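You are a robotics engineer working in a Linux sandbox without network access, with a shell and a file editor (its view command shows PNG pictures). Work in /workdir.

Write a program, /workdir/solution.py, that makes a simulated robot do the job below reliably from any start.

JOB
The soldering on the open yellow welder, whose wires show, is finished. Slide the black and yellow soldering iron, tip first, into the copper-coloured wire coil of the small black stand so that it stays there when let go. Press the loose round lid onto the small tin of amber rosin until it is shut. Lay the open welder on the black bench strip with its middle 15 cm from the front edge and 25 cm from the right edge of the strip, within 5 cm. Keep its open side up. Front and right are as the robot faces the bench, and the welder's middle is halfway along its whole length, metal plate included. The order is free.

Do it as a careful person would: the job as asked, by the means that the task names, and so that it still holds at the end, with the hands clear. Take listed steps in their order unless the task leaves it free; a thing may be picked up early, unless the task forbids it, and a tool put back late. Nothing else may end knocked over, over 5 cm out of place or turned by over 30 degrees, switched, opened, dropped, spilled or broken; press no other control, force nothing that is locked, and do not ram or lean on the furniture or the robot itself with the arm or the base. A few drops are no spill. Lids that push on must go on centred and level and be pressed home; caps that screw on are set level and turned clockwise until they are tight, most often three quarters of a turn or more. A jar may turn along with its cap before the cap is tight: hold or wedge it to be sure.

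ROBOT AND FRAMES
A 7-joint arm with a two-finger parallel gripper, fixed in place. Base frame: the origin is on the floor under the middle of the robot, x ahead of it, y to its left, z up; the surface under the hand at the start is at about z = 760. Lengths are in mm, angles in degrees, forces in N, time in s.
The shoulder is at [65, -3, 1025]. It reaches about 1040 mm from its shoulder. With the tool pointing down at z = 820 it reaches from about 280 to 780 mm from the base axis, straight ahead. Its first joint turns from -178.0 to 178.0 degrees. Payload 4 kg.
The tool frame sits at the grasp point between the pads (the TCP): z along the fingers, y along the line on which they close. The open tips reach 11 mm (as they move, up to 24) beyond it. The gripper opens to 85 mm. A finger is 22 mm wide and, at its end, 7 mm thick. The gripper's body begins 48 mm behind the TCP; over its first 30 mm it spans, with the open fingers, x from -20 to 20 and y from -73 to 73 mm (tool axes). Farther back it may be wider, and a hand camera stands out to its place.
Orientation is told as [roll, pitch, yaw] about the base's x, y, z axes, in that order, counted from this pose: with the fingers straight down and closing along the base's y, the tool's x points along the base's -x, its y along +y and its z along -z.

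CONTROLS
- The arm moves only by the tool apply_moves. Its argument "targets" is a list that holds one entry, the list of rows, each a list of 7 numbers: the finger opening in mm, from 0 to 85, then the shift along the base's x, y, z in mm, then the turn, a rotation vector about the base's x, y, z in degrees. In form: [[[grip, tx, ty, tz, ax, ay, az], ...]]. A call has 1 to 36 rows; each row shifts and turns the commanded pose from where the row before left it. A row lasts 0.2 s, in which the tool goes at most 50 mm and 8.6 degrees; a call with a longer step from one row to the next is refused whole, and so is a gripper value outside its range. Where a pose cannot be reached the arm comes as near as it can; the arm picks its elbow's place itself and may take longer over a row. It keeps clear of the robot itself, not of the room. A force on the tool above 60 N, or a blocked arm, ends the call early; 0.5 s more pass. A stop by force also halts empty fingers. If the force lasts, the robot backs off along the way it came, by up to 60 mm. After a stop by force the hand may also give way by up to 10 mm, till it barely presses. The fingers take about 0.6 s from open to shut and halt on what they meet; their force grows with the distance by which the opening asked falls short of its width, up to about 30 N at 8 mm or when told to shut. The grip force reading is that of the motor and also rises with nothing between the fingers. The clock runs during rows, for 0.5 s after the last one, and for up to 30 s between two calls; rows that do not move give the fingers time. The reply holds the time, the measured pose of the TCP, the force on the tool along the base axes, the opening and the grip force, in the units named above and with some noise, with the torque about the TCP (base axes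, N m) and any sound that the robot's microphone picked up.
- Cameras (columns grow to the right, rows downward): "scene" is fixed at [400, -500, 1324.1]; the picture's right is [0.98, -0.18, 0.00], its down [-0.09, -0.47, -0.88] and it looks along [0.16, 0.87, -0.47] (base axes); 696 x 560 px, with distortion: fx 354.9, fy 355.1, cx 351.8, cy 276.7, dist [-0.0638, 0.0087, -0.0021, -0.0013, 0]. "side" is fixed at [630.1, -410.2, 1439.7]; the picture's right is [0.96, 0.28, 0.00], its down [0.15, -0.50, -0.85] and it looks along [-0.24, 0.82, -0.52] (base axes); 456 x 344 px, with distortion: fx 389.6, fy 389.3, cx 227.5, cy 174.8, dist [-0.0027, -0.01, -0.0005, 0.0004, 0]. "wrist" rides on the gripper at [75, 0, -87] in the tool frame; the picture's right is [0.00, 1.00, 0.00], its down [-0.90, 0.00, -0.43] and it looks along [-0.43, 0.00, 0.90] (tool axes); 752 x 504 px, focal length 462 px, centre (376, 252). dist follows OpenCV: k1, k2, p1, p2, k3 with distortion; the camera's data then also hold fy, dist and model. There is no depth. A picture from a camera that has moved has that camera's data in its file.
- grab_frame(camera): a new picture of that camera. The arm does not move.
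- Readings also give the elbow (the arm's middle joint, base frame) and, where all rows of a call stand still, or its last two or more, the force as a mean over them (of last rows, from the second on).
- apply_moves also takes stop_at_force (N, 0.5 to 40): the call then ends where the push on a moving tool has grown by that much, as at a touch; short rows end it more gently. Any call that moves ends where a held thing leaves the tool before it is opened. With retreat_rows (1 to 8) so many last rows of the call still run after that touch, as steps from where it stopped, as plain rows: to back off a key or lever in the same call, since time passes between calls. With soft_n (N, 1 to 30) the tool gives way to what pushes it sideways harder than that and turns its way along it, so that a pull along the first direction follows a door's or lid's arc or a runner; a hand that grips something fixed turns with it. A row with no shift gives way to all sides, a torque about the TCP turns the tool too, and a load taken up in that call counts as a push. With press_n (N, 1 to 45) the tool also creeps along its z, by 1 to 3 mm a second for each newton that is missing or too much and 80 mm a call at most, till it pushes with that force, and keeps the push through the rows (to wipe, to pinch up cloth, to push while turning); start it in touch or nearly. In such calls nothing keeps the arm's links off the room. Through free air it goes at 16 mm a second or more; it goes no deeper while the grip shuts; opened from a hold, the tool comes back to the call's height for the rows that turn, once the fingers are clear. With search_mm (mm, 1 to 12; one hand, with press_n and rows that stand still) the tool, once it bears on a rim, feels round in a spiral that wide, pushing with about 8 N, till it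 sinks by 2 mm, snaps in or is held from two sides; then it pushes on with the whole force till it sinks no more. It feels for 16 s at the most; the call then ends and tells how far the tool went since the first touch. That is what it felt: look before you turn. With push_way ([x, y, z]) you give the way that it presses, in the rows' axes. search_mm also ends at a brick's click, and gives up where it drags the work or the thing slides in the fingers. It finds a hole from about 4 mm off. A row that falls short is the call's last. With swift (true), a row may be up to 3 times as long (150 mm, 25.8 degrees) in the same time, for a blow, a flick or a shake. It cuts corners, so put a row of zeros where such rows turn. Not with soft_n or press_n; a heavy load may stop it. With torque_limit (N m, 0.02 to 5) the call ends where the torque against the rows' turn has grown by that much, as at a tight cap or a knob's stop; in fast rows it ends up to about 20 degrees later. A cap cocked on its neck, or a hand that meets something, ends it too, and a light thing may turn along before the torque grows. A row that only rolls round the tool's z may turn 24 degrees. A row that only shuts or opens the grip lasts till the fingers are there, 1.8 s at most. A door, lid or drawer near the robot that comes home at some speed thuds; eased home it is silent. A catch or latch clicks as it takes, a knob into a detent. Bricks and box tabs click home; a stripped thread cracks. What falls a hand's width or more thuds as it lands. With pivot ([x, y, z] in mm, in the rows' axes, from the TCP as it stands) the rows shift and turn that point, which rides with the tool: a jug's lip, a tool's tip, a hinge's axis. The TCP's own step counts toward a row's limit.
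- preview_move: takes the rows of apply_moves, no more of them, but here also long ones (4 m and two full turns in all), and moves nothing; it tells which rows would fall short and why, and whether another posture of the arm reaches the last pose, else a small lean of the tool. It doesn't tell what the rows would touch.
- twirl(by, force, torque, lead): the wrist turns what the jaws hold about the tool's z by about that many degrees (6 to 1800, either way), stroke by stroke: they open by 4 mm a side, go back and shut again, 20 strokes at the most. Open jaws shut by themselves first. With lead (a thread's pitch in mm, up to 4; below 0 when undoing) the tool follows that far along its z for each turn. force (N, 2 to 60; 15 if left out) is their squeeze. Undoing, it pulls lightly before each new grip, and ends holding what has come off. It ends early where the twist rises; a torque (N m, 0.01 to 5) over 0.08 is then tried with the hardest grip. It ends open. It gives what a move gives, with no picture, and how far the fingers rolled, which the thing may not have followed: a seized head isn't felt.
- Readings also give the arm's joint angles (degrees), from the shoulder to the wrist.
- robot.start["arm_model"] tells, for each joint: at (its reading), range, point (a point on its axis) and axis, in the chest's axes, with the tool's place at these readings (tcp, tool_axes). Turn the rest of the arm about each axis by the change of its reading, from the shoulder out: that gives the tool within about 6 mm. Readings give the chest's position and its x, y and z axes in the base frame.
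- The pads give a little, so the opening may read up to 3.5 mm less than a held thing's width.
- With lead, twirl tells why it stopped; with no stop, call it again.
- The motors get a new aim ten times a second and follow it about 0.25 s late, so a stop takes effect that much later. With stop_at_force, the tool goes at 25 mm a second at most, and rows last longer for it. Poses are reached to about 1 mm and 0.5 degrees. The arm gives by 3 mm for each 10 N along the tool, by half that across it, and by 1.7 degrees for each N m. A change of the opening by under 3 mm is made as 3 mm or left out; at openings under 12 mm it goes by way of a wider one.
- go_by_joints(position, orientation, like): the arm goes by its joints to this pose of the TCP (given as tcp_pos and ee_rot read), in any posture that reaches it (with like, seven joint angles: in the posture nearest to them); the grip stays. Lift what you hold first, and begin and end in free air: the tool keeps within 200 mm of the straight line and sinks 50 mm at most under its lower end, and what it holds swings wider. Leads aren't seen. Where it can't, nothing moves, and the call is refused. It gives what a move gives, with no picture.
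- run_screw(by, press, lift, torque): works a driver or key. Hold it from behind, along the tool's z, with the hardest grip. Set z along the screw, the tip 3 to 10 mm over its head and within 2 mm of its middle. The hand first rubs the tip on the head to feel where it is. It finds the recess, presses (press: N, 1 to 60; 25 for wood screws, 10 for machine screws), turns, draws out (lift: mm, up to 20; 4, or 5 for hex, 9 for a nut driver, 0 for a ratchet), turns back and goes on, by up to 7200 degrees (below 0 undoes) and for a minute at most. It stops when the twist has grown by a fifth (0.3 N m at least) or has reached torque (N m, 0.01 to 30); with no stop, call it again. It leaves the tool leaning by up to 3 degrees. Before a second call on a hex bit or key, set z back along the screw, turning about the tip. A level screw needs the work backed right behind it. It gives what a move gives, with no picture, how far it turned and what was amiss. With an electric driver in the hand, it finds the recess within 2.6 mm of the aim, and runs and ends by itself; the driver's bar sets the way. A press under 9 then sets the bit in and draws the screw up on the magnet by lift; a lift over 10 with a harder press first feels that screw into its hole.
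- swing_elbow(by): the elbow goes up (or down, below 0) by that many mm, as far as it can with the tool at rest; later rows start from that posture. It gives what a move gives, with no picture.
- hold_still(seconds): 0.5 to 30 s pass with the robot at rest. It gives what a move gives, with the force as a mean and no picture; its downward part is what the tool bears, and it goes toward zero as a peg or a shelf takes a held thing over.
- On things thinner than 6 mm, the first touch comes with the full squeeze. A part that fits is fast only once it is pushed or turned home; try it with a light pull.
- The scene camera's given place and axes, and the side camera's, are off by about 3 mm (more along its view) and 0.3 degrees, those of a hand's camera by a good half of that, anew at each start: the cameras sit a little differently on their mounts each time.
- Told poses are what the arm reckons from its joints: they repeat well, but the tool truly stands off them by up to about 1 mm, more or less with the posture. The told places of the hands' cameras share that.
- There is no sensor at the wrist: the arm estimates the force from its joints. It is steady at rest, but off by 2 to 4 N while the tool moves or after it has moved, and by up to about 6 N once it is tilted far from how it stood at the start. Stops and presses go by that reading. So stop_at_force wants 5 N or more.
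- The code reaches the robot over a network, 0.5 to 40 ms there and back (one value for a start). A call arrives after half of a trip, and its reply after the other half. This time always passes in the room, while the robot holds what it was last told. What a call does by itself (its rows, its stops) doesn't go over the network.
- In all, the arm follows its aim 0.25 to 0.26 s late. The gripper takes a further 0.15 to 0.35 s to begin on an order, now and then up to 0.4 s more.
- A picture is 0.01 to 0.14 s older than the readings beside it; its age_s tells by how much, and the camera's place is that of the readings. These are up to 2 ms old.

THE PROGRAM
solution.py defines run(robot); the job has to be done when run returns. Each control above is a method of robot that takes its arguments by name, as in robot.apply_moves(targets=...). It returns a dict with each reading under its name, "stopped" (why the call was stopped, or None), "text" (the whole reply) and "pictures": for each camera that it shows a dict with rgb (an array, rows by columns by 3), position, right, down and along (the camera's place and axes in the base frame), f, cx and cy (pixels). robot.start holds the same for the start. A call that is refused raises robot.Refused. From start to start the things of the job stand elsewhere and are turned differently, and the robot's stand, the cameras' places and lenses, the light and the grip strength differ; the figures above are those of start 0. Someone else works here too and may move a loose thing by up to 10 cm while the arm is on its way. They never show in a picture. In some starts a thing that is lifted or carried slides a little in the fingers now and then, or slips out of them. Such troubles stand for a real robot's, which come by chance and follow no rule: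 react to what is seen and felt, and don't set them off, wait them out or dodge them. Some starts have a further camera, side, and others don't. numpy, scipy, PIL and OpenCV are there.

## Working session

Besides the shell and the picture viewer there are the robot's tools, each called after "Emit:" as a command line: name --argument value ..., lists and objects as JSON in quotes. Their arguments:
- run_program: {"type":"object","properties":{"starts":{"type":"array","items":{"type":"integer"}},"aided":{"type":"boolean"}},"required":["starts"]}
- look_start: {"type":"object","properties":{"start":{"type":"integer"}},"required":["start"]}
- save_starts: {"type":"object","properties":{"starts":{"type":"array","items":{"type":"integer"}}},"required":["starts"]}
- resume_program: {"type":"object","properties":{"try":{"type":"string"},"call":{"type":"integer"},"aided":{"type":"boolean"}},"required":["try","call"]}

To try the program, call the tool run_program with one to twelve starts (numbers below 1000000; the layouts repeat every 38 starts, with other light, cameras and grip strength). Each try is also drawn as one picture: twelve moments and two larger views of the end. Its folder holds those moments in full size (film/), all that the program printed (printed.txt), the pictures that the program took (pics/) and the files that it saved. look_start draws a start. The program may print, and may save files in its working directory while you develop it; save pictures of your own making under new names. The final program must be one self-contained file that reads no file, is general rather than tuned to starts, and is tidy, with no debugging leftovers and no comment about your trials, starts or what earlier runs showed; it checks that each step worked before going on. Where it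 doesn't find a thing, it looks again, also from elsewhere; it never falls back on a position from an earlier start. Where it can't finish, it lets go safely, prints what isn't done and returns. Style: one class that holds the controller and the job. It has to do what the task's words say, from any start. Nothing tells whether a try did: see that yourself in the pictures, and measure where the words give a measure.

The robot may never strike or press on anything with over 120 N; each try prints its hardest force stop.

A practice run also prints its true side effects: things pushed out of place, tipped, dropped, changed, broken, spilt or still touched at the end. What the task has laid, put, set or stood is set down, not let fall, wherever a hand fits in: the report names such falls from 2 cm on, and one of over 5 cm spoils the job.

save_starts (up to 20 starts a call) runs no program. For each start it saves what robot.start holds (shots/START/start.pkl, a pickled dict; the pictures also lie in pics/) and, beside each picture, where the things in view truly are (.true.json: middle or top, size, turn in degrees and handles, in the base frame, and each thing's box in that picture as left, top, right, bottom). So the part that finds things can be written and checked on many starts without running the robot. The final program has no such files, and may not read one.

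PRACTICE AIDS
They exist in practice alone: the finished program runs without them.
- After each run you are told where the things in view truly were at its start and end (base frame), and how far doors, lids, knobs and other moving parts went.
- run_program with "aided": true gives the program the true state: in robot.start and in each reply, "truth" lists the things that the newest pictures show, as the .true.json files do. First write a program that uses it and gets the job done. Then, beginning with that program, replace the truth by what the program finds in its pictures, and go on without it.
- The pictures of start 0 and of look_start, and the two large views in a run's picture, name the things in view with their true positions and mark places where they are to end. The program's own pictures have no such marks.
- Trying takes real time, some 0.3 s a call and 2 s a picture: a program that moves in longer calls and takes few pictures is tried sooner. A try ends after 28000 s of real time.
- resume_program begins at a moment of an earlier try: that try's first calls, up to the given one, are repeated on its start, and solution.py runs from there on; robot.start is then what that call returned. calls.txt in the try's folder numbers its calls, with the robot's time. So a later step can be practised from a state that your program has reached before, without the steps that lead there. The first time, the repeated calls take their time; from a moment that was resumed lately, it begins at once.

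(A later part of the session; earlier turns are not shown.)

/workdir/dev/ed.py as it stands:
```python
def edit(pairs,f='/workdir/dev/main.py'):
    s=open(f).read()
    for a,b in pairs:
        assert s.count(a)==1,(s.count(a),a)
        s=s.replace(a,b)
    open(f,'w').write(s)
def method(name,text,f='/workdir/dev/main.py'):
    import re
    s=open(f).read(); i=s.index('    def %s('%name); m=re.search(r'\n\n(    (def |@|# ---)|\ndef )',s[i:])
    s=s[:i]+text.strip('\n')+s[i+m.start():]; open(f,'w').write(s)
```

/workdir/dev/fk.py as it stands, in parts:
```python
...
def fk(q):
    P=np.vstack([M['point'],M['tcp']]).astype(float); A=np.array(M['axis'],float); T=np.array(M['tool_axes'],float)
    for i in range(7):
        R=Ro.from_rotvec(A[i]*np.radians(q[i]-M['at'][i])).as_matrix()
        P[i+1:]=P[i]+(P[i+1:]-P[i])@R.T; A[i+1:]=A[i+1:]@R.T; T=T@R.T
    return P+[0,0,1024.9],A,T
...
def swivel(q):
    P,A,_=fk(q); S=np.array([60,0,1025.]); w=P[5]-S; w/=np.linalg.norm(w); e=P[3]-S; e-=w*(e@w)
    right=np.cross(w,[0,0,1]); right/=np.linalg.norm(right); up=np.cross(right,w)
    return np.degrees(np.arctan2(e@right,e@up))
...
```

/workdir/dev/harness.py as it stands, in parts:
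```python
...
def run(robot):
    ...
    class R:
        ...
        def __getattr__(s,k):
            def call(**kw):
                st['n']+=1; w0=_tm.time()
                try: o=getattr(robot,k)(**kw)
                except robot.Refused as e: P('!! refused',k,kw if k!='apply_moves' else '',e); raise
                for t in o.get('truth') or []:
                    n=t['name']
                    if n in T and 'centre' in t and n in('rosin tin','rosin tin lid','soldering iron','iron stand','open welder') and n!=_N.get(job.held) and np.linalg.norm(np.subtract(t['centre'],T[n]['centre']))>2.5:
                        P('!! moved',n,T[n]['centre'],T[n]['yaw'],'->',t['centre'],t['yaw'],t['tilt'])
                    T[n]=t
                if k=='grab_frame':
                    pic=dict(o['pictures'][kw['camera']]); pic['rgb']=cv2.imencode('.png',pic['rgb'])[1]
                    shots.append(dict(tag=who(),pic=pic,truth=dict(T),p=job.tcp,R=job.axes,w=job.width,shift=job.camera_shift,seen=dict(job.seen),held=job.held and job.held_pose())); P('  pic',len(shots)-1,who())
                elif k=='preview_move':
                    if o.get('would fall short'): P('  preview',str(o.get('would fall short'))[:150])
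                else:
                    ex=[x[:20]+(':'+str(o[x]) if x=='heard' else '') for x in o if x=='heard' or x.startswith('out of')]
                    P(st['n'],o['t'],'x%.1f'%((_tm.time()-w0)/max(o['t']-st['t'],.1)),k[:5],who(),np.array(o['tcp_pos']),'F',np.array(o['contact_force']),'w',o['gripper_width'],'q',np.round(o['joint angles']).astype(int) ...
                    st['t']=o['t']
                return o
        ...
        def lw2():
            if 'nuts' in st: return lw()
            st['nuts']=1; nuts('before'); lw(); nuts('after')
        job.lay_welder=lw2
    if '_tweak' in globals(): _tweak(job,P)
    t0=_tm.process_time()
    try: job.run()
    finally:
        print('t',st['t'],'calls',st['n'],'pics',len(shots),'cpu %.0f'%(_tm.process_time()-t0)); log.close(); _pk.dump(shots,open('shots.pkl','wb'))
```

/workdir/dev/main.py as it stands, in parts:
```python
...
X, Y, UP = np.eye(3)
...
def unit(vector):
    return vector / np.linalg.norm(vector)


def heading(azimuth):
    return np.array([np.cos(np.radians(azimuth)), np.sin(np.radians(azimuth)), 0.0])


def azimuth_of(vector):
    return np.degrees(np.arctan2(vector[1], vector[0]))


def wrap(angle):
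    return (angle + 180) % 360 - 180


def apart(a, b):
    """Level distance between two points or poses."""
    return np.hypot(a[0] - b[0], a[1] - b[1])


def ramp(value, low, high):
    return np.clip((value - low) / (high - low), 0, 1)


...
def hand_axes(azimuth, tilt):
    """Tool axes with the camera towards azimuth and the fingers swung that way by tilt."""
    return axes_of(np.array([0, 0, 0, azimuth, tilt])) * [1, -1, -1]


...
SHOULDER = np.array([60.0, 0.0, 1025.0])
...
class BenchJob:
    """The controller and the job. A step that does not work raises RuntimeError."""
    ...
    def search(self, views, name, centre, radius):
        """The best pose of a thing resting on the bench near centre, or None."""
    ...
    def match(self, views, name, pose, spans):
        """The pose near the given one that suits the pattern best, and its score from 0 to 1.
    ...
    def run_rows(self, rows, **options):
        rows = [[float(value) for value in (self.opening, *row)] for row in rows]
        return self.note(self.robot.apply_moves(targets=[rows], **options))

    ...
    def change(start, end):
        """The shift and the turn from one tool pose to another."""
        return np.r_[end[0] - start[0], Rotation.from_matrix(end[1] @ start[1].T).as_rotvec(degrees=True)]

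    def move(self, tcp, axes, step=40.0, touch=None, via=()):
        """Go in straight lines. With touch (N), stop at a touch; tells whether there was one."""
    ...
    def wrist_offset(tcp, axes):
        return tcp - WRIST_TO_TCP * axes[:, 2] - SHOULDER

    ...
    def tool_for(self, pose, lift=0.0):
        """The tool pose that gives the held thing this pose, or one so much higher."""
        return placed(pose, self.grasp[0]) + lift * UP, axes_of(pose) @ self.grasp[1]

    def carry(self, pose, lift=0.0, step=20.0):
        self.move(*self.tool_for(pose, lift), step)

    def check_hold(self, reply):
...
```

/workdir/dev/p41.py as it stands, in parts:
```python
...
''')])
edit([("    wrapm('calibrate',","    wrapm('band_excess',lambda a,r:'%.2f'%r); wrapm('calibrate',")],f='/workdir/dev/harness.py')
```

View /workdir/pics/a.png

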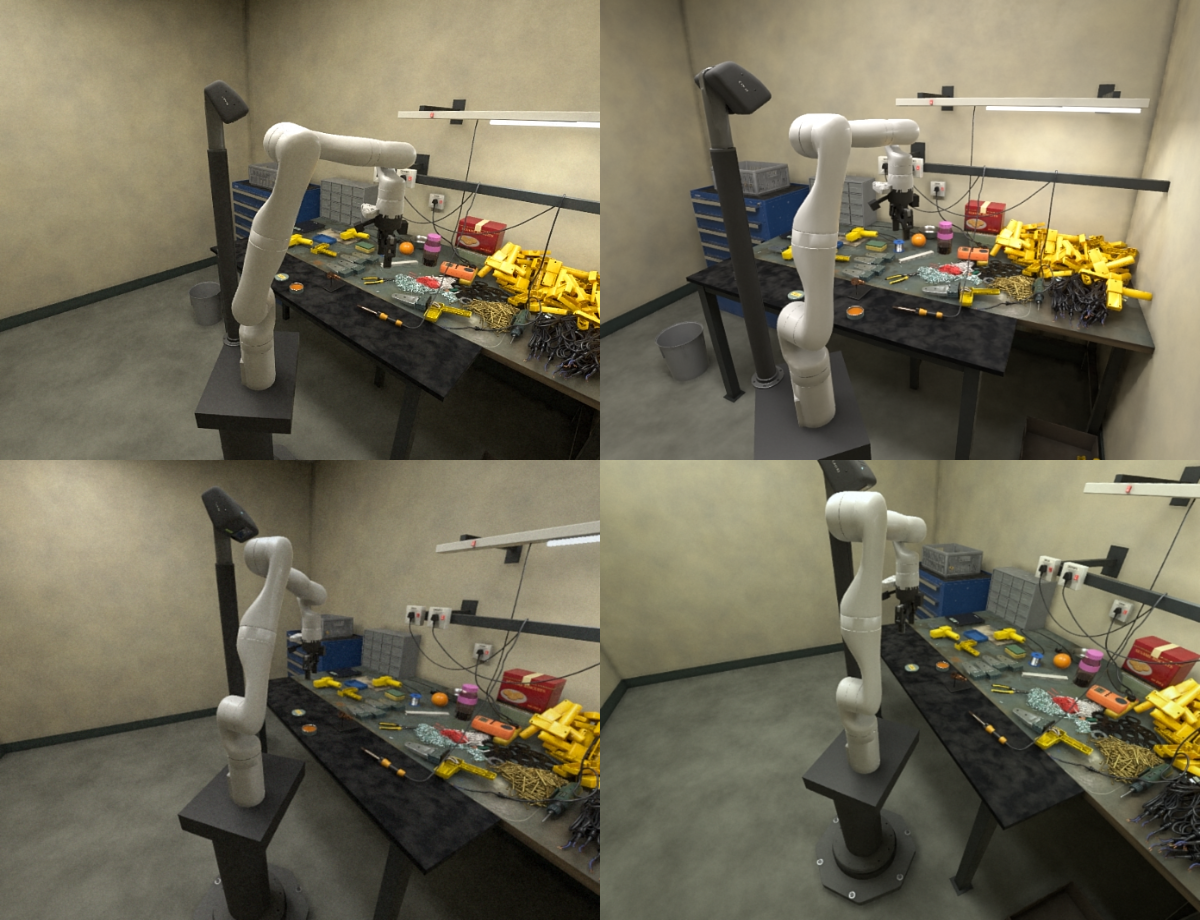

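```bash
cd /workdir/dev; cat > t62.py <<'E'
from fk import *
import json,glob,re,cv2,collections,sys
HEAD=np.array([[-85,105,1470],[15,235,1570]])
def gap(q):
    P,A,_=fk(q)
    s=np.vstack([np.linspace(P[3]-45*A[3],P[3]+45*A[3],9),np.linspace(P[3]+30*A[3],P[4],12),np.linspace(P[4],P[5],6),np.linspace(P[5],P[7],10)])
    return min(np.linalg.norm(s[:,:2]-[-70,170],axis=1).min()-28,np.linalg.norm(s-np.clip(s,*HEAD),axis=1).min())-38
if __name__=='__main__':
    for q in ([94.0, 13.0, 23.0, 113.5, 4.6, 35.3, -26.7],[77.3, 15.0, -42.6, 86.1, 10.3, 82.2, 58.2],[87.7, 8.9, 2.2, 95.6, 17.7, 52.8, -40.5],[89.4, 11.1, 1.0, 92.6, 18.7, 54.2, -42.9],[93,20,-4,81,23,60,-50],[97,25,17,95,7,44,-41]): print(round(gap(q)),end=' ')
    print()
    D=collections.defaultdict(list)
    for f in sorted(glob.glob('/workdir/runs/%s*/log.txt'%sys.argv[1])):
        m={}
        for l in open(f):
            r=re.match(r'\d+ \S+ x\S+ (\S+) (\S+) .* q \[(.*?)\]',l)
            if r:
                q=list(map(float,r.group(3).split())); g=gap(q)
                if g<m.get(r.group(2),(999,))[0]: m[r.group(2)]=(g,f.split('/')[3],q,round(swivel(q)))
        for k,v in m.items(): D[k].append(v)
    for k,v in sorted(D.items(),key=lambda kv:min(kv[1])[0]):
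        v.sort(); g=np.array([x[0] for x in v])
        if g[0]<45: print(k.ljust(42),len(v),'min',np.round(g[:5]),'<15:',(g<15).sum(),v[0][1],np.array(v[0][2][:4]),v[0][3])
E
python t62.py '0[3-6]'
```

```text
2 9 10 2 10 5 
aim_iron/carry/move                        21 min [-0.  3.  3.  3.  4.] <15: 14 037_start81 [ 88.  11.  19. 116.] -3
enter_coil/settle/move                     18 min [0. 1. 3. 4. 8.] <15: 11 038_start82 [ 86.  14.  -8. 118.] 3
enter_coil/carry/move                      18 min [1. 3. 3. 3. 3.] <15: 11 037_start81 [ 86.  11.   4. 120.] 0
locate/look_at/look_from                   23 min [ 3.  5.  6. 10. 10.] <15: 7 037_start39 [ 82.  11.   2. 117.] 1
slide_iron/feel/move                       22 min [3. 6. 6. 7. 7.] <15: 7 037_start47 [ 85.  13.  13. 126.] -2
_tweak/rise/move                           2 min [ 8. 39.] <15: 1 030_start78 [80.  9.  3. 98.] 1
take_iron/hover/move                       22 min [  9. 359. 374. 375. 382.] <15: 1 030_start78 [ 87.  17.  10. 121.] -2
find_bench/look_from/go_by_joints          5 min [10. 35. 35. 35. 36.] <15: 1 063_start120 [ 77.  15. -42.  86.] 15
locate/survey/look_from                    1 min [10.] <15: 1 042_start93 [92. 20. -6. 91.] 4
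find_bench/survey/look_from                28 min [12. 12. 13. 13. 13.] <15: 9 039_start86 [71. 12. -8. 94.] 3
aim_iron/settle/move                       3 min [12. 14. 14.] <15: 3 032_start84 [ 84.  16.  19. 117.] -5
survey/look_from/go_by_joints              5 min [13. 15. 16. 16. 22.] <15: 1 062_start113 [ 70.  12. -10.  94.] 4
survey/look_from/move                      1 min [15.] <15: 1 042_start93 [ 76.  15. -39.  98.] 13
stow_iron/rise/move                        22 min [16. 16. 16. 17. 17.] <15: 0 032_start84 [67. 11.  2. 98.] 1
lay_welder/find_right_edge/look_from       11 min [17. 18. 18. 43. 44.] <15: 0 032_start83 [ 96.  27.  28. 115.] -12
_run_code/find_bench/look_from             28 min [21. 28. 33. 34. 34.] <15: 0 063_start120 [ 57.  12. -62.  97.] 15
take/feel/move                             23 min [ 22. 162. 165. 165. 165.] <15: 0 030_start78 [ 90.  22.  14. 124.] -5
take_iron/take/set_opening                 22 min [ 22. 374. 405. 408. 412.] <15: 0 030_start78 [ 90.  22.  14. 124.] -5
look_at/look_from/set_opening              23 min [25. 26. 26. 27. 31.] <15: 0 038_start82 [ 77.  21.  -9. 108.] 5
stow_iron/release/move                     18 min [25. 26. 26. 27. 31.] <15: 0 038_start82 [ 77.  21.  -9. 108.] 5
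look_from/swing_aside/go_by_joints         1 min [32.] <15: 0 063_start120 [ 62.  15. -43.  86.] 15
slide_iron/release/move                    4 min [35. 41. 48. 49.] <15: 0 032_start83 [ 65.  18. -16. 114.] 7
stow_iron/release/set_opening              18 min [37. 38. 40. 40. 43.] <15: 0 038_start82 [ 80.  26.  -5. 112.] 4
look_at/look_from/move                     22 min [42. 43. 73. 77. 78.] <15: 0 037_start83 [ 51.  14. -16. 115.] 6
slide_iron/release/set_opening             4 min [44. 54. 69. 73.] <15: 0 032_start83 [ 70.  23. -10. 118.] 5
```

```bash
cd /workdir/dev; cat > x_elbow.py <<'E'


np.set_printoptions(suppress=True,precision=1,linewidth=200)
def run(robot):
    job=BenchJob(robot); job.opening=0
    note=job.note
    def n2(o):
        note(o); w=unit(job.wrist_offset(job.tcp,job.axes)); e=np.array(o['elbow'])-SHOULDER; r=unit(np.cross(w,UP))
        print(o['t'],job.tcp,np.array(o['ee_rot']),'q',np.round(job.joints),'el',np.round(o['elbow']),'sw %.1f'%np.degrees(np.arctan2(e@r,e@np.cross(r,w))),o['stopped'],[k for k in o if 'leant' in k or 'hardest' in k]); return o
    job.note=n2; n2(robot.start)
    a=(job.tcp,job.axes); b=(np.array([210,430,963.]),hand_axes(44,21))
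    c=job.change(a,b)
    at=lambda k:(a[0]+k*c[:3],Rotation.from_rotvec(k*c[3:],degrees=True).as_matrix()@a[1])
    print('swing'); n2(robot.swing_elbow(by=-40))
    for k in (.25,.5,.75,1): job.move(*at(k),20)
    for d in ([-30,30,0],[30,-30,0],[0,0,-40],[0,0,-40]):
        job.move(b[0]+d,b[1],10)
E
cat main.py x_elbow.py > ../solution.py
```

```text
(no output)
```

Emit:
resume_program --try "064_start129" --call 80

```text
start 129: the program crashed; ended at 127 s after 8 calls; force stops 0; side effects: none; picture: runs/067_start129/film.png
truly, at the start (base frame, mm): soldering iron middle [426.0, 325.0, 773.0], turned 54.0 degrees; iron stand coil top [283.0, 565.0, 795.0], turned -136.0 degrees; rosin tin middle [153.0, 670.0, 770.0], turned -32.0 degrees; open welder middle [611.0, 365.0, 786.0], turned -34.0 degrees; black bench strip top [152.0, 562.0, 760.0], turned -45.0 degrees; rosin tin lid middle [21.0, 615.0, 764.0], turned -45.0 degrees; iron stand middle [262.0, 544.0, 804.0], turned -45.0 degrees
truly, at the end (base frame, mm): soldering iron middle [308.0, 445.0, 773.0], turned 38.0 degrees; iron stand coil top [282.0, 565.0, 795.0], turned -137.0 degrees; rosin tin middle [152.0, 675.0, 770.0], turned -30.0 degrees; open welder middle [611.0, 365.0, 786.0], turned -34.0 degrees; black bench strip top [152.0, 562.0, 760.0], turned -45.0 degrees; iron stand middle [261.0, 545.0, 804.0], turned -46.0 degrees; rosin tin lid middle [152.0, 675.0, 779.0], turned -56.0 degrees; heater plate middle [287.0, 699.0, 771.0], turned -47.0 degrees; long-nose pliers middle [481.0, 599.0, 766.0], turned 10.0 degrees; pliers handle middle [453.0, 622.0, 766.0], turned to 0.0 degrees (shut 0.0, open 28.0); heater plate middle [349.0, 735.0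, 771.0], turned -45.0 degrees; heater plate middle [367.0, 812.0, 771.0], turned -43.0 degrees
truly, parts that move: pliers handle turns from 0 (shut) to 28 (open) degrees: 0 at the start, 0 to 0 on the way, 0 at the end
113.4 [434.2 320.1 956.8] [  0.1  20.9 -35.5] q [ 19.  36. -16.  78. -10.  75. 115.] el [ 294.   77. 1366.] sw 11.6 None []
swing
115.4 [434.1 320.  956.7] [  0.1  21.  -35.5] q [  3.  44. -51.  77.  13.  75.  96.] el [ 351.    6. 1328.] sw 36.8 None []
116.9 [378.1 347.2 958.6] [  0.2  20.6 -60.8] q [  4.  33. -48.  94.   5.  56.  72.] el [ 285.    6. 1381.] sw 27.4 None []
118.5 [322.1 375.3 960.4] [ -0.2  21.  -85.8] q [ 13.  22. -41. 107.  -0.  41.  44.] el [ 210.   28. 1417.] sw 17.3 None []
120.0 [266.4 402.8 961.4] [   0.    21.3 -111. ] q [ 43.  13. -21. 114.   5.  33.   3.] el [ 133.   61. 1435.] sw 6.6 None []
121.6 [209.9 430.2 962.6] [  -0.2   20.9 -136.3] q [ 83.  14.   6. 111.  16.  38. -45.] el [  77.  102. 1433.] sw -0.6 None []
123.4 [179.8 460.  962.3] [  -0.2   20.9 -136.2] q [ 88.  17.   5. 107.  17.  41. -51.] el [  70.  124. 1427.] sw -0.6 None []
125.9 [239.9 399.  962.9] [  -0.2   20.9 -136.3] q [ 77.  11.   6. 115.  14.  36. -38.] el [  83.   80. 1437.] sw -0.4 None []
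127.3 [217.9 422.2 932.8] [  -0.1   20.9 -135.8] q [ 82.  16.   6. 115.  17.  32. -45.] el [  82.  115. 1429.] sw -0.8 stopped in row 5: the held thing left the tool; the commanded pose is now the measured one []
Traceback (most recent call last):
  File "solution.py", line 1131, in run
    job.move(b[0]+d,b[1],10)
    ~~~~~~~~^^^^^^^^^^^^^^^^
  File "solution.py", line 444, in move
    self.require(touch, "the arm met something")
    ~~~~~~~~~~~~^^^^^^^^^^^^^^^^^^^^^^^^^^^^^^^^
  File "solution.py", line 410, in require
    raise RuntimeError(trouble)
RuntimeError: the arm met something
```

```bash
cd /workdir/dev; python - <<'E'
s=open('x_elbow.py').read()
s=s[:s.index("    print('swing')")]+'''    def mv(*a,**k):
        try: job.move(*a,**k)
        except RuntimeError as e: print(e)
    print('swing'); n2(robot.swing_elbow(by=-40))
    print('zeros'); job.run_rows(np.zeros((8,6)))
    mv(*at(.6),20)
    print('swing'); n2(robot.swing_elbow(by=-30))
    print('zeros'); job.run_rows(np.zeros((8,6)))
    mv(*at(1),20)
    for d in ([-30,30,0],[30,-30,0],[0,0,-40],[0,0,-40]):
        mv(b[0]+d,b[1],10)
    print('swing'); n2(robot.swing_elbow(by=-30))
    for d in ([-30,30,0],[30,-30,0],[0,0,-40],[0,0,-40]):
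        mv(b[0]+d,b[1],20)
'''
open('x_elbow.py','w').write(s)
E
cat main.py x_elbow.py > ../solution.py
```

```text
(no output)
```

Emit:
resume_program --try "064_start129" --call 80

```text
start 129: the program ran to its end; ended at 140 s after 15 calls; force stops 0; side effects: none; picture: runs/068_start129/film.png
truly, at the start (base frame, mm): soldering iron middle [426.0, 325.0, 773.0], turned 54.0 degrees; iron stand coil top [283.0, 565.0, 795.0], turned -136.0 degrees; rosin tin middle [153.0, 670.0, 770.0], turned -32.0 degrees; open welder middle [611.0, 365.0, 786.0], turned -34.0 degrees; black bench strip top [152.0, 562.0, 760.0], turned -45.0 degrees; rosin tin lid middle [21.0, 615.0, 764.0], turned -45.0 degrees; iron stand middle [262.0, 544.0, 804.0], turned -45.0 degrees
truly, at the end (base frame, mm): soldering iron middle [420.0, 323.0, 773.0], turned 69.0 degrees; iron stand coil top [283.0, 565.0, 795.0], turned -136.0 degrees; rosin tin middle [152.0, 675.0, 770.0], turned -30.0 degrees; open welder middle [611.0, 365.0, 786.0], turned -34.0 degrees; black bench strip top [152.0, 562.0, 760.0], turned -45.0 degrees; iron stand middle [262.0, 544.0, 804.0], turned -45.0 degrees; rosin tin lid middle [152.0, 675.0, 779.0], turned -56.0 degrees; heater plate middle [287.0, 699.0, 771.0], turned -47.0 degrees; long-nose pliers middle [481.0, 599.0, 766.0], turned 10.0 degrees; pliers handle middle [453.0, 622.0, 766.0], turned to 0.0 degrees (shut 0.0, open 28.0); heater plate middle [349.0, 735.0, 771.0], turned -45.0 degrees; heater plate middle [367.0, 812.0, 771.0], turned -43.0 degrees
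truly, parts that move: pliers handle turns from 0 (shut) to 28 (open) degrees: 0 at the start, 0 to 0 on the way, 0 at the end
112.7 [442.1 314.3 907.5] [  0.1  32.7 -35.7] q [ 13.  45. -18.  77. -16.  76. 123.] el [ 352.   60. 1322.] sw 14.9 stopped in row 6: the held thing left the tool; the commanded pose is now the measured one []
swing
114.4 [442.4 314.  907.3] [  0.2  32.8 -35.7] q [ -0.  52. -46.  76.   4.  74. 107.] el [ 391.   -9. 1284.] sw 37.4 None []
zeros
116.6 [442.1 314.1 907.2] [  0.2  32.8 -35.7] q [ -0.  52. -46.  76.   4.  74. 107.] el [ 391.   -8. 1284.] sw 37.3 None []
119.1 [302.4 384.2 941.1] [ -2.8  25.8 -97.1] q [ 19.  19. -34. 116. -12.  29.  44.] el [ 188.   38. 1424.] sw 12.7 None []
swing
121.2 [302.5 384.1 940.7] [ -2.9  25.7 -97. ] q [  0.  29. -63. 115.  22.  30.  11.] el [ 258.   -8. 1396.] sw 29.7 None []
zeros
123.3 [302.5 384.1 940.8] [ -2.9  25.7 -97. ] q [  0.  29. -63. 115.  22.  30.  12.] el [ 258.   -7. 1396.] sw 29.6 None []
125.3 [210.7 429.7 963.3] [  -0.2   20.9 -136.1] q [ 64.  15. -18. 110.  26.  41. -54.] el [ 113.   95. 1431.] sw 6.5 None []
127.1 [179.9 459.2 963. ] [  -0.1   20.9 -136.1] q [ 70.  18. -18. 106.  28.  44. -61.] el [ 110.  120. 1425.] sw 7.5 None []
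129.6 [240.6 399.6 963. ] [  -0.2   20.9 -136.1] q [ 57.  12. -18. 114.  23.  38. -46.] el [ 113.   72. 1436.] sw 5.6 None []
131.6 [210.1 429.9 923. ] [  -0.2   20.9 -136.1] q [ 67.  19. -15. 114.  31.  34. -60.] el [ 118.  121. 1424.] sw 6.4 None []
132.5 [210.1 429.8 922.9] [  -0.2   20.9 -136.1] q [ 67.  19. -15. 114.  31.  34. -60.] el [ 118.  121. 1424.] sw 6.4 None []
swing
134.6 [210.4 430.2 922.7] [   0.    20.9 -136.1] q [ 38.  29. -56. 113.  56.  47. -82.] el [ 219.  115. 1397.] sw 26.8 None []
135.9 [179.8 459.9 963.2] [   0.    20.8 -136.1] q [ 43.  28. -58. 105.  50.  56. -79.] el [ 205.  126. 1399.] sw 27.6 None []
137.7 [240.3 399.7 962.8] [   0.2   21.3 -136. ] q [ 25.  23. -63. 113.  48.  48. -69.] el [ 206.   58. 1415.] sw 24.5 None []
139.0 [209.9 429.7 922.8] [   0.3   21.3 -136. ] q [ 39.  28. -55. 114.  56.  47. -82.] el [ 215.  116. 1399.] sw 26.1 None []
140.0 [210.1 429.7 922.9] [   0.    20.8 -136.1] q [ 38.  28. -55. 114.  55.  47. -82.] el [ 217.  115. 1398.] sw 26.4 None []
```

```bash
cd /workdir/dev; cp sol_v4.py ../solution.py; cat > t63.py <<'E'
from fk import *
from t62 import gap
import main as m
from main import hand_axes,heading,azimuth_of,wrap,SHOULDER,UP
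def jac(q):
    P,A,T=fk(q); return np.vstack([np.cross(A,P[7]-P[:7]).T/1000,A.T]),P[7],T
def err(p,T,tcp,ax): return np.r_[(tcp-p)/1000,Ro.from_matrix(ax@T.T).as_rotvec()]
def ik(q,tcp,ax,like=None,n=4):
    q=np.array(q,float)
    for i in range(n if like is None else 60):
        J,p,T=jac(q); Ji=np.linalg.pinv(J); d=np.degrees(Ji@err(p,T.T,tcp,ax))
        if like is not None and i<55: d+=0.4*(np.eye(7)-Ji@J)@(like-q)
        q+=d*min(1,15/np.abs(d).max())
    return q
def line(q,tcp,ax,n=16):
    _,p,T=jac(q); c=m.BenchJob.change((p,T.T),(tcp,ax)); Q=[]
    for k in np.linspace(0,1,n+1)[1:]:
        q=ik(q,p+k*c[:3],Ro.from_rotvec(k*c[3:],degrees=True).as_matrix()@T.T,n=2); Q.append(q)
    return np.array(Q)
def old(tcp,ax):
    o=azimuth_of(m.BenchJob.wrist_offset(tcp,ax)); lean=max(o-65,0)
    return np.r_[o-1.5*lean,15+.4*lean,-1.5*lean,100,0,50,wrap(azimuth_of(ax[:,0])-o)]
def new(tcp,ax):
    o=azimuth_of(m.BenchJob.wrist_offset(tcp,ax)); s=65*m.ramp(o,35,70)
    return np.r_[o-s,15+s/4,-s,100,s/3,50,wrap(azimuth_of(ax[:,0])-o)]
if __name__=='__main__':
    b=(np.array([210,430,963.]),hand_axes(44,21))
    print(line([3,44,-51,77,13,75,96],*b)[3::4]); print(line([19,36,-16,78,-10,75,115],*b)[3::4])
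    import re,glob
    for f in glob.glob('/workdir/runs/037_start39/log.txt')+glob.glob('/workdir/runs/062_start120/log.txt')+glob.glob('/workdir/runs/032_start83/log.txt'):
      for l in open(f):
        r=re.match(r'\d+ \S+ x\S+ go_by (\S+) .* q \[(.*?)\]',l)
        if r:
            q=np.array(r.group(2).split(),float); _,p,T=jac(q); o=azimuth_of(m.BenchJob.wrist_offset(p,T.T))
            if o<35: continue
            a=ik(q,p,T.T,old(p,T.T)); c=ik(q,p,T.T,new(p,T.T))
            print(r.group(1)[:22],round(o),q.astype(int),'emu',a[:3].round(),'gap',round(gap(q)),'| new',c.round(),round(gap(c)),round(swivel(c)))
E
python t63.py
```

```text
[[  3.6  32.9 -48.1  94.    5.1  56.2  72. ]
 [ 13.5  21.6 -41.4 106.9   0.4  40.8  43.4]
 [ 38.3  14.2 -27.5 113.1   8.8  33.5  -1. ]
 [ 66.2  15.  -15.2 110.6  25.4  40.4 -53.7]]
[[ 24.4  25.7 -12.9  95.1 -17.5  58.4  92.4]
 [ 37.   16.9  -8.7 108.1 -19.2  42.9  61.9]
 [ 60.4  12.1  -0.1 114.1  -5.4  33.2  12.6]
 [ 87.1  14.   10.5 111.3  14.4  38.1 -43.3]]
_run_code/find_bench/l 82 [ 50   7 -36  97   6  53  -5] emu [ 58.   6. -27.] gap 35 | new [ 27.  14. -68.  96.  19.  55. -16.] 74 18
find_bench/survey/look 49 [ 33   3 -17 104   5  43  -8] emu [49.  2.  0.] gap 42 | new [ 23.   4. -28. 104.   6.  43.  -9.] 46 3
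find_bench/survey/look 78 [ 69  12 -11  94  22  48 -39] emu [ 66.  12. -14.] gap 14 | new [ 37.  19. -56.  93.  42.  56. -55.] 86 21
find_bench/survey/look 97 [ 87  31 -19  66  34  64 -54] emu [ 83.  32. -28.] gap 40 | new [ 75.  36. -45.  65.  51.  71. -63.] 76 30
locate/look_at/look_fr 100 [ 84  28 -23  94  38  48 -69] emu [ 79.  29. -30.] gap 32 | new [ 71.  33. -45.  93.  52.  56. -79.] 77 26
measure_lid/look_at/lo 86 [ 87  51   2  51  -3  80 -28] emu [ 79.  53. -19.] gap 127 | new [ 71.  57. -45.  50.  35.  85. -46.] 199 40
locate/look_at/look_fr 81 [ 70  11 -13 117  27  34 -51] emu [ 67.  11. -17.] gap 14 | new [ 38.  18. -53. 116.  45.  42. -68.] 76 18
locate/look_at/look_fr 80 [ 70  12 -12 116  26  33 -49] emu [ 68.  12. -15.] gap 13 | new [ 38.  19. -53. 115.  46.  41. -67.] 80 18
measure_lid/look_at/lo 69 [ 69  36   0  81  -1  65 -17] emu [66. 36. -4.] gap 105 | new [ 44.  45. -47.  80.  31.  71. -42.] 213 34
locate/look_at/look_fr 81 [ 82  11   2 117  20  32 -44] emu [ 67.  12. -15.] gap 3 | new [ 38.  18. -53. 116.  45.  41. -68.] 79 18
measure_lid/look_at/lo 69 [ 69  36   1  80  -1  66 -17] emu [66. 36. -3.] gap 105 | new [ 44.  44. -46.  79.  31.  72. -42.] 212 34
locate/look_at/look_fr 71 [ 76  19   7 106  11  33 -28] emu [71. 19. -0.] gap 26 | new [ 36.  27. -48. 105.  47.  44. -59.] 127 23
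locate/look_at/look_fr 71 [ 69  20  -2 105  17  34 -34] emu [71. 20.  0.] gap 39 | new [ 37.  28. -48. 104.  48.  44. -60.] 131 24
lay_welder/find_right_ 69 [  90   37   33   97   44   57 -115] emu [82. 35. 20.] gap 79 | new [  47.   39.  -34.   95.   74.   87. -134.] 176 23
find_bench/swing_aside 70 [ 38  15 -42  86  10  83  60] emu [64. 11. -8.] gap 63 | new [ 25.  21. -64.  86.  19.  85.  51.] 113 26
find_bench/look_from/g 69 [ 52   6 -19  98   3  53  -2] emu [63.  5. -7.] gap 35 | new [ 15.  14. -66.  97.  19.  55. -16.] 89 17
survey/look_from/go_by 50 [ 40  -8  -8 115   2  43  -6] emu [48. -8. -1.] gap 63 | new [ 23.  -8. -22. 115.  -3.  43.  -1.] 53 -4
survey/look_from/go_by 89 [ 55   1 -34 106  24  50 -48] emu [ 53.   1. -36.] gap 26 | new [ 25.   3. -66. 105.  28.  51. -51.] 31 4
survey/look_from/go_by 106 [ 88  24 -27  80  39  64 -66] emu [ 80.  27. -41.] gap 16 | new [ 76.  29. -49.  80.  51.  71. -73.] 49 27
find_bench/survey/look 51 [ 40  -8  -9 114   2  43  -6] emu [49. -8. -1.] gap 61 | new [ 23.  -8. -23. 114.  -3.  43.  -1.] 51 -5
find_bench/survey/look 88 [ 54   2 -35 106  25  50 -48] emu [ 54.   2. -35.] gap 27 | new [ 27.   5. -65. 105.  30.  52. -52.] 37 6
find_bench/survey/look 107 [ 89  24 -27  80  39  64 -66] emu [ 80.  27. -42.] gap 15 | new [ 77.  29. -49.  80.  51.  71. -73.] 46 27
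locate/look_at/look_fr 110 [ 85  24 -34 104  45  51 -84] emu [ 78.  27. -45.] gap 18 | new [ 76.  28. -48. 104.  52.  56. -90.] 45 24
measure_lid/look_at/lo 93 [ 79  43 -27  72  18  71 -46] emu [ 79.  43. -28.] gap 104 | new [ 71.  48. -47.  72.  33.  75. -56.] 149 36
locate/look_at/look_fr 83 [ 59   1 -24 130  26  32 -55] emu [ 56.   1. -27.] gap 53 | new [ 21.   4. -63. 129.  32.  33. -60.] 60 4
locate/look_at/look_fr 82 [ 52   1 -30 130  26  32 -53] emu [ 56.   1. -26.] gap 54 | new [ 20.   3. -64. 129.  31.  33. -57.] 60 4
measure_lid/look_at/lo 64 [ 54  18 -12 113   4  52 -19] emu [63. 17. -0.] gap 56 | new [ 28.  25. -48. 112.  21.  55. -37.] 130 21
locate/look_at/look_fr 83 [ 61   1 -22 129  25  32 -53] emu [ 56.   1. -27.] gap 52 | new [ 21.   4. -63. 128.  31.  33. -58.] 59 5
measure_lid/look_at/lo 63 [ 52  18 -14 113   5  52 -20] emu [63. 17. -0.] gap 59 | new [ 28.  24. -48. 112.  21.  55. -37.] 128 21
locate/look_at/look_fr 79 [ 68  10 -12 119  25  33 -48] emu [ 66.  10. -14.] gap 17 | new [ 34.  17. -54. 118.  44.  40. -66.] 77 17
locate/look_at/look_fr 79 [ 68  10 -12 119  26  33 -49] emu [ 67.  10. -14.] gap 17 | new [ 34.  17. -54. 118.  44.  40. -66.] 76 17
locate/look_at/look_fr 80 [ 68  10 -13 119  26  32 -49] emu [ 66.  10. -15.] gap 17 | new [ 35.  16. -54. 118.  44.  39. -66.] 75 16
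lay_welder/find_right_ 76 [  96   27   28  115   52   60 -129] emu [77. 26.  2.] gap 17 | new [  46.   32.  -42.  113.   69.   89. -146.] 140 23
```

```bash
cd /workdir/dev; cat > t64.py <<'E'
from t63 import *
import re,glob
def new(tcp,ax):
    o=azimuth_of(m.BenchJob.wrist_offset(tcp,ax)); s=65*m.ramp(o,35,70)
    return np.r_[o-s,15+s/4,-s,100,s/2,50,wrap(azimuth_of(ax[:,0])-o-s/2)]
def pick(q,tcp,ax,like):
    q=ik(q,tcp,ax,like); C=[q]
    for sg in(-1,1):
        c=q.copy()
        for i in range(10):
            n=np.linalg.svd(jac(c)[0])[2][-1]; n*=np.sign(n[2])*sg
            c=ik(c+6*n,tcp,ax,n=2); C.append(c)
    return min(C,key=lambda c:np.abs(c-like).max())
if __name__=='__main__':
  done=set()
  for f in sorted(glob.glob('/workdir/runs/0[23]*/log.txt')):
    Q=[np.array(re.search(r'q \[(.*?)\]',l).group(1).split(),float) for l in open(f) if 'aim_iron/carry/move' in l and '!!' not in l][-4:]
    if len(Q)<4: continue
    _,p0,T0=jac(Q[1]); _,p1,T1=jac(Q[2]); key=tuple(np.round(np.r_[p0[:2],p1[:2]]/40))
    if key in done or Q[2][3]<90 or Q[1][3]>95: continue
    done.add(key)
    c=m.BenchJob.change((p0,T0.T),(p1,T1.T)); k=.6
    L=line(Q[1],p0+k*c[:3],Ro.from_rotvec(k*c[3:],degrees=True).as_matrix()@T0.T)
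    q=pick(Q[2],p1,T1.T,new(p1,T1.T))
    path=np.linspace(L[-1],q,11); tip=np.array([jac(x)[1]+jac(x)[2].T@[74,0,120] for x in path])
    dev=tip-np.linspace(tip[0],tip[-1],11)
    print(f.split('/')[3],round(azimuth_of(m.BenchJob.wrist_offset(p1,T1.T))),'old gap',round(gap(Q[2])),'mid',L[-1].round()[:4],round(gap(L[-1])),'end',q.round()[:5],'gap',round(min(map(gap,path))),round(gap(q)),'dq',round(np.abs(q-L[-1]).max()),'dev',dev[5].round(),dev[8].round())
E
python t64.py
```

```text
029_start75 75 old gap 11 mid [ 39.  21. -16. 102.] 98 end [ 33.  32. -62. 103.  54.] gap 98 168 dq 108 dev [-34. -33. -49.] [-16. -23. -32.]
037_start39 68 old gap 13 mid [ 32.  20. -14. 103.] 109 end [ 25.  29. -61. 107.  51.] gap 109 157 dq 114 dev [-32. -31. -48.] [-14. -23. -31.]
037_start41 24 old gap 46 mid [-31.   8. -21. 121.] 98 end [ -2.   2. -26. 127.  16.] gap 45 45 dq 101 dev [ -9.  -3. -18.] [ -5.  -4. -11.]
037_start47 65 old gap 4 mid [ 29.  14.  -6. 112.] 81 end [ 10.  21. -70. 118.  46.] gap 81 134 dq 128 dev [-32. -40. -55.] [-12. -29. -36.]
037_start81 72 old gap 0 mid [ 35.  14.  -8. 112.] 69 end [ 23.  22. -63. 114.  48.] gap 69 123 dq 122 dev [-32. -37. -51.] [-13. -27. -34.]
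037_start82 84 old gap 8 mid [ 27.  10. -29. 119.] 56 end [ 31.  22. -69. 116.  49.] gap 56 112 dq 120 dev [-31. -35. -45.] [-12. -25. -29.]
037_start83 76 old gap 31 mid [ 14.  10. -33. 119.] 68 end [ 14.  22. -79. 120.  50.] gap 68 140 dq 125 dev [-35. -38. -50.] [-14. -28. -33.]
037_start84 61 old gap 17 mid [ 28.  21. -12. 102.] 123 end [ 25.  21. -47. 109.  37.] gap 113 113 dq 102 dev [-14. -18. -28.] [ -5. -13. -18.]
037_start86 76 old gap 9 mid [ 40.  20. -14. 103.] 94 end [ 34.  32. -62. 103.  54.] gap 94 165 dq 112 dev [-36. -35. -52.] [-16. -25. -34.]
038_start41 25 old gap 58 mid [-62.  25. -77. 119.] 211 end [  0.   2. -26. 127.  17.] gap 45 45 dq 65 dev [ -8.  -1. -42.] [ -2.  -4. -23.]
038_start80 22 old gap 51 mid [-17.  12. -12. 114.] 126 end [  5.   8. -19. 120.  19.] gap 72 72 dq 93 dev [ -8.  -3. -16.] [ -4.  -4. -10.]
038_start82 83 old gap 5 mid [ 23.  16. -42. 115.] 85 end [ 33.  21. -64. 116.  46.] gap 85 103 dq 116 dev [-19. -20. -31.] [ -7. -15. -20.]
038_start83 77 old gap 28 mid [ 12.  11. -36. 118.] 76 end [ 15.  23. -79. 120.  50.] gap 76 142 dq 126 dev [-33. -36. -47.] [-13. -26. -31.]
038_start84 62 old gap 12 mid [ 27.  20. -13. 103.] 116 end [ 24.  21. -49. 110.  38.] gap 110 110 dq 103 dev [-13. -18. -29.] [ -5. -13. -19.]
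038_start88 67 old gap 40 mid [  4.  13. -36. 117.] 92 end [  1.  19. -81. 123.  45.] gap 92 138 dq 115 dev [-27. -23. -37.] [-12. -18. -25.]
039_start84 61 old gap 12 mid [ 30.  19.  -9. 106.] 105 end [ 24.  21. -48. 110.  38.] gap 105 111 dq 114 dev [-16. -24. -35.] [ -5. -17. -23.]
039_start86 75 old gap 19 mid [ 23.  23. -38. 104.] 130 end [ 34.  32. -62. 102.  54.] gap 130 167 dq 105 dev [-22. -21. -33.] [ -9. -15. -22.]
039_start88 68 old gap 42 mid [  7.  10. -27. 119.] 76 end [ -1.  18. -83. 124.  45.] gap 76 135 dq 136 dev [-27. -40. -51.] [ -8. -28. -33.]
```

```bash
cd /workdir/dev; cat > t65.py <<'E'
from t64 import *
import collections,sys
from multiprocessing import Pool
def job(f):
    out=[]
    for name,like in (('old',old),('new',new)):
        q=None
        for l in open(f):
            r=re.match(r'\d+ \S+ x\S+ (\S+) (\S+) .* q \[(.*?)\]',l)
            if not r: continue
            ql=np.array(r.group(3).split(),float); _,p,T=jac(ql)
            if q is None: q=ql
            if r.group(1)=='go_by':
                e=pick(ql,p,T.T,like(p,T.T)); path=np.linspace(q,e,11)
            else:
                path=line(q,p,T.T,n=1+int(np.linalg.norm(jac(q)[1]-p)/15))
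            z=np.array([jac(x)[1][2] for x in path]); q=path[-1]
            out.append((name,r.group(1)+' '+r.group(2),min(map(gap,path)),z.min()-760,min(z[0],z[-1])-z.min(),np.abs(path[:,[4,5,6]]).max(0)))
    return out
F=sorted(glob.glob('/workdir/runs/037*/log.txt')+glob.glob('/workdir/runs/028*/log.txt'))
D=collections.defaultdict(lambda:collections.defaultdict(list))
for o in Pool().map(job,F):
    for n,k,*v in o: D[k][n].append(np.r_[v[:3],v[3]])
for k,d in D.items():
    a,b=np.array(d['old']),np.array(d['new'])
    if k[:2]=='go' or b[:,0].min()<40 or b[:,5].max()>150 or b[:,4].max()>105:
        print(k.ljust(42),*['gap %4.0f low %4.0f sink %3.0f q567 %s |'%(x[:,0].min(),x[:,1].min(),x[:,2].max(),x[:,3:].max(0).round().astype(int)) for x in (a,b)])
E
time python t65.py
```

```text
go_by _run_code/find_bench/look_from       gap   23 low  330 sink   0 q567 [19 55 16] | gap   23 low  311 sink  20 q567 [30 58 26] |
apply _run_code/find_bench/look_from       gap   26 low  330 sink   0 q567 [19 55 16] | gap   36 low  330 sink   0 q567 [30 58 26] |
go_by find_bench/survey/look_from          gap    4 low  295 sink  26 q567 [42 97 68] | gap   17 low  240 sink  80 q567 [69 96 78] |
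apply find_bench/survey/look_from          gap    6 low  318 sink   0 q567 [42 97 68] | gap   17 low  318 sink   0 q567 [69 96 78] |
go_by locate/look_at/look_from             gap   -0 low   67 sink 107 q567 [ 57 112 150] | gap    1 low  127 sink  70 q567 [ 74 112 150] |
apply locate/look_at/look_from             gap    3 low  191 sink   0 q567 [47 62 89] | gap   30 low  191 sink   0 q567 [ 70  73 106] |
go_by measure_lid/look_at/look_from        gap  -14 low  147 sink   3 q567 [ 55  93 101] | gap   15 low  133 sink  20 q567 [ 70  91 109] |
apply take/feel/move                       gap   82 low   11 sink   0 q567 [ 50 113 158] | gap   77 low   11 sink   0 q567 [ 74 113 163] |
apply let_go/rise/move                     gap   72 low   40 sink   0 q567 [ 53 112 139] | gap  166 low   40 sink   0 q567 [ 76 112 139] |
apply look_at/look_from/set_opening        gap    1 low   77 sink   0 q567 [ 53 112 154] | gap    1 low   77 sink   0 q567 [ 71 112 154] |
apply look_at/look_from/move               gap  -14 low   84 sink   0 q567 [ 55 112 153] | gap   13 low   84 sink   0 q567 [ 68 112 153] |
apply take_iron/hover/move                 gap    1 low   51 sink   0 q567 [ 73 117 157] | gap   37 low   51 sink   0 q567 [ 73 117 161] |
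apply take_iron/take/set_opening           gap   94 low   16 sink   0 q567 [ 49 112 158] | gap   78 low   16 sink   0 q567 [ 63 112 163] |
apply aim_iron/carry/move                  gap  -21 low   28 sink   0 q567 [ 46 113 158] | gap   -1 low   28 sink   0 q567 [ 58 113 158] |
apply lay_iron_ready/carry/move            gap   31 low   23 sink   0 q567 [ 31 101 157] | gap   57 low   23 sink   0 q567 [ 68 106 168] |
apply lay_down/carry/move                  gap   21 low   34 sink   0 q567 [ 61 117 152] | gap   21 low   34 sink   0 q567 [ 61 117 159] |
apply lay_down/feel/move                   gap  117 low   14 sink   0 q567 [ 53 116 142] | gap  152 low   14 sink   0 q567 [ 63 116 143] |
apply lay_down/release/set_opening         gap  144 low   14 sink   0 q567 [ 53 108 141] | gap  152 low   14 sink   0 q567 [ 63 108 144] |
apply lay_down/release/move                gap  116 low   27 sink   0 q567 [ 53 111 141] | gap  116 low   27 sink   0 q567 [ 62 111 142] |
apply aim_iron/settle/move                 gap   -0 low  161 sink   0 q567 [36 37 73] | gap   -1 low  161 sink   0 q567 [58 54 92] |
apply slide_iron/feel/move                 gap   -1 low  111 sink   0 q567 [55 36 80] | gap   -1 low  111 sink   0 q567 [67 54 92] |
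apply slide_iron/release/move              gap   23 low  126 sink   0 q567 [48 40 72] | gap   26 low  126 sink   0 q567 [65 57 88] |
apply stow_iron/rise/move                  gap    7 low  211 sink   0 q567 [25 51 51] | gap   32 low  211 sink   0 q567 [57 65 74] |
go_by lay_welder/find_right_edge/look_from gap    0 low   71 sink  99 q567 [ 50  93 127] | gap   25 low  128 sink  47 q567 [ 74  93 146] |
go_by locate/survey/look_from              gap    0 low  204 sink  14 q567 [47 52 72] | gap   37 low  204 sink  15 q567 [62 56 82] |
go_by measure_iron/look_at/look_from       gap    1 low  196 sink   0 q567 [46 73 74] | gap   30 low  196 sink   0 q567 [62 77 90] |
apply enter_coil/carry/move                gap  -11 low  175 sink   0 q567 [33 46 76] | gap   -1 low  175 sink   0 q567 [39 52 80] |
apply enter_coil/settle/move               gap   -7 low  163 sink   0 q567 [35 39 76] | gap    0 low  163 sink   0 q567 [40 44 81] |
apply stow_iron/release/set_opening        gap   39 low  116 sink   0 q567 [55 31 80] | gap   39 low  116 sink   0 q567 [55 40 80] |
apply stow_iron/release/move               gap   20 low  130 sink   0 q567 [50 39 76] | gap   20 low  130 sink   0 q567 [50 47 77] |
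real	0m26.429s
user	0m45.805s
sys	0m0.138s
```

```bash
cd /workdir/dev; cp main.py main_v4.py; cat > p60.py <<'E'
from ed import edit
edit([
('''WRIST_REACH = 726.0
''','''WRIST_REACH = 726.0
LOW_ELBOW = 1360.0      # well under the head of the post that stands on the robot's left
'''),
('''        self.width, self.joints = reply["gripper_width"], reply["joint angles"]
''','''        self.width, self.joints, self.elbow = reply["gripper_width"], reply["joint angles"], reply["elbow"]
'''),
('''    def move(self, tcp, axes, step=40.0''','''    def between(self, start, end, share):
        """The tool pose at this share of the way from one to another."""
        change = share * self.change(start, end)
        return start[0] + change[:3], Rotation.from_rotvec(change[3:], degrees=True).as_matrix() @ start[1]

    def move(self, tcp, axes, step=40.0'''),
('''            if "robot's body" in str(reply["stopped"]) and step > 6:
                # Slower rows give the elbow time to swing aside.
                return self.move(tcp, axes, step / 3, touch)
''','''            if "near the robot's body" in str(reply["stopped"]) and step > 6:
                self.lower_elbow()
                return self.move(tcp, axes, step / 3, touch)
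'''),
('''            self.aim = tcp + miss[:3] / 3, Rotation.from_rotvec(miss[3:] / 3, degrees=True).as_matrix() @ axes
''','''            self.aim = self.between((tcp, axes), self.aim, 1 / 3)
'''),
('''        miss = self.change((tcp, axes), self.aim)
''','''        miss = np.linalg.norm(self.change((tcp, axes), self.aim))
'''),
('if np.linalg.norm(miss) > 4:','if miss > 4:'),
('elif np.linalg.norm(miss) < 2.5:','elif miss < 2.5:'),
('''    def go_by_joints(self, tcp, axes, posture):
''','''    def lower_elbow(self):
        """Swing a high elbow down with the tool at rest, if that takes it away from the post."""
        right = heading(azimuth_of(self.wrist_offset(self.tcp, self.axes)) - 90)
        if self.elbow[2] > LOW_ELBOW + 30 and (self.elbow - SHOULDER) @ right > 5:
            self.check_hold(self.note(self.robot.swing_elbow(by=LOW_ELBOW - self.elbow[2])))

    def go_by_joints(self, tcp, axes, posture):
'''),
('''        lean = max(outward - 65, 0)
        posture = np.r_[outward - 1.5 * lean, 15 + 0.4 * lean, -1.5 * lean, 100, 0, 50, wrap(azimuth - outward)]
''','''        lean = 65 * ramp(outward, 35, 70)
        posture = np.r_[outward - lean, 15 + lean / 4, -lean, 100, lean / 2, 50, wrap(azimuth - outward - lean / 2)]
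'''),
('''    def carry(self, pose, lift=0.0, step=20.0):
        self.move(*self.tool_for(pose, lift), step)
''','''    def carry(self, pose, lift=0.0, step=20.0):
        """Move the held thing. Towards the left the elbow drifts to the post, so it is kept low."""
        goal = self.tool_for(pose, lift)
        wrist = self.wrist_offset(*goal)
        left, far = azimuth_of(wrist) > 45, apart(wrist, self.wrist_offset(*self.aim)) > 120
        for share in (0.55, 1) if left and far else (1,):
            self.move(*self.between(self.aim, goal, share), step)
            if left:
                self.lower_elbow()
'''),
])
E
PYTHONPATH=. python p60.py; python - <<'E'
s=open('/workdir/dev/harness.py').read()
s=s.replace("""if x=='heard' or x.startswith('out of')]""","""if x=='heard' or x.startswith('out of')]+[x for x in o['text'].split('\\n') if 'leant' in x or 'hardest' in x]""")
s=s.replace("print('t',st['t'],","print('HARD',st.get('hard'),'t',st['t'],").replace("                    st['t']=o['t']","                    st['t']=o['t']; st['hard']=[x for x in o['text'].split('\\n') if 'hardest' in x]")
open('/workdir/dev/harness.py','w').write(s)
E
cat main.py harness.py > ../solution.py; python -c "import ast;ast.parse(open('/workdir/solution.py').read())"; awk 'length>120' main.py; cat t62.py | tail -3
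```

```text
    for k,v in sorted(D.items(),key=lambda kv:min(kv[1])[0]):
        v.sort(); g=np.array([x[0] for x in v])
        if g[0]<45: print(k.ljust(42),len(v),'min',np.round(g[:5]),'<15:',(g<15).sum(),v[0][1],np.array(v[0][2][:4]),v[0][3])
```

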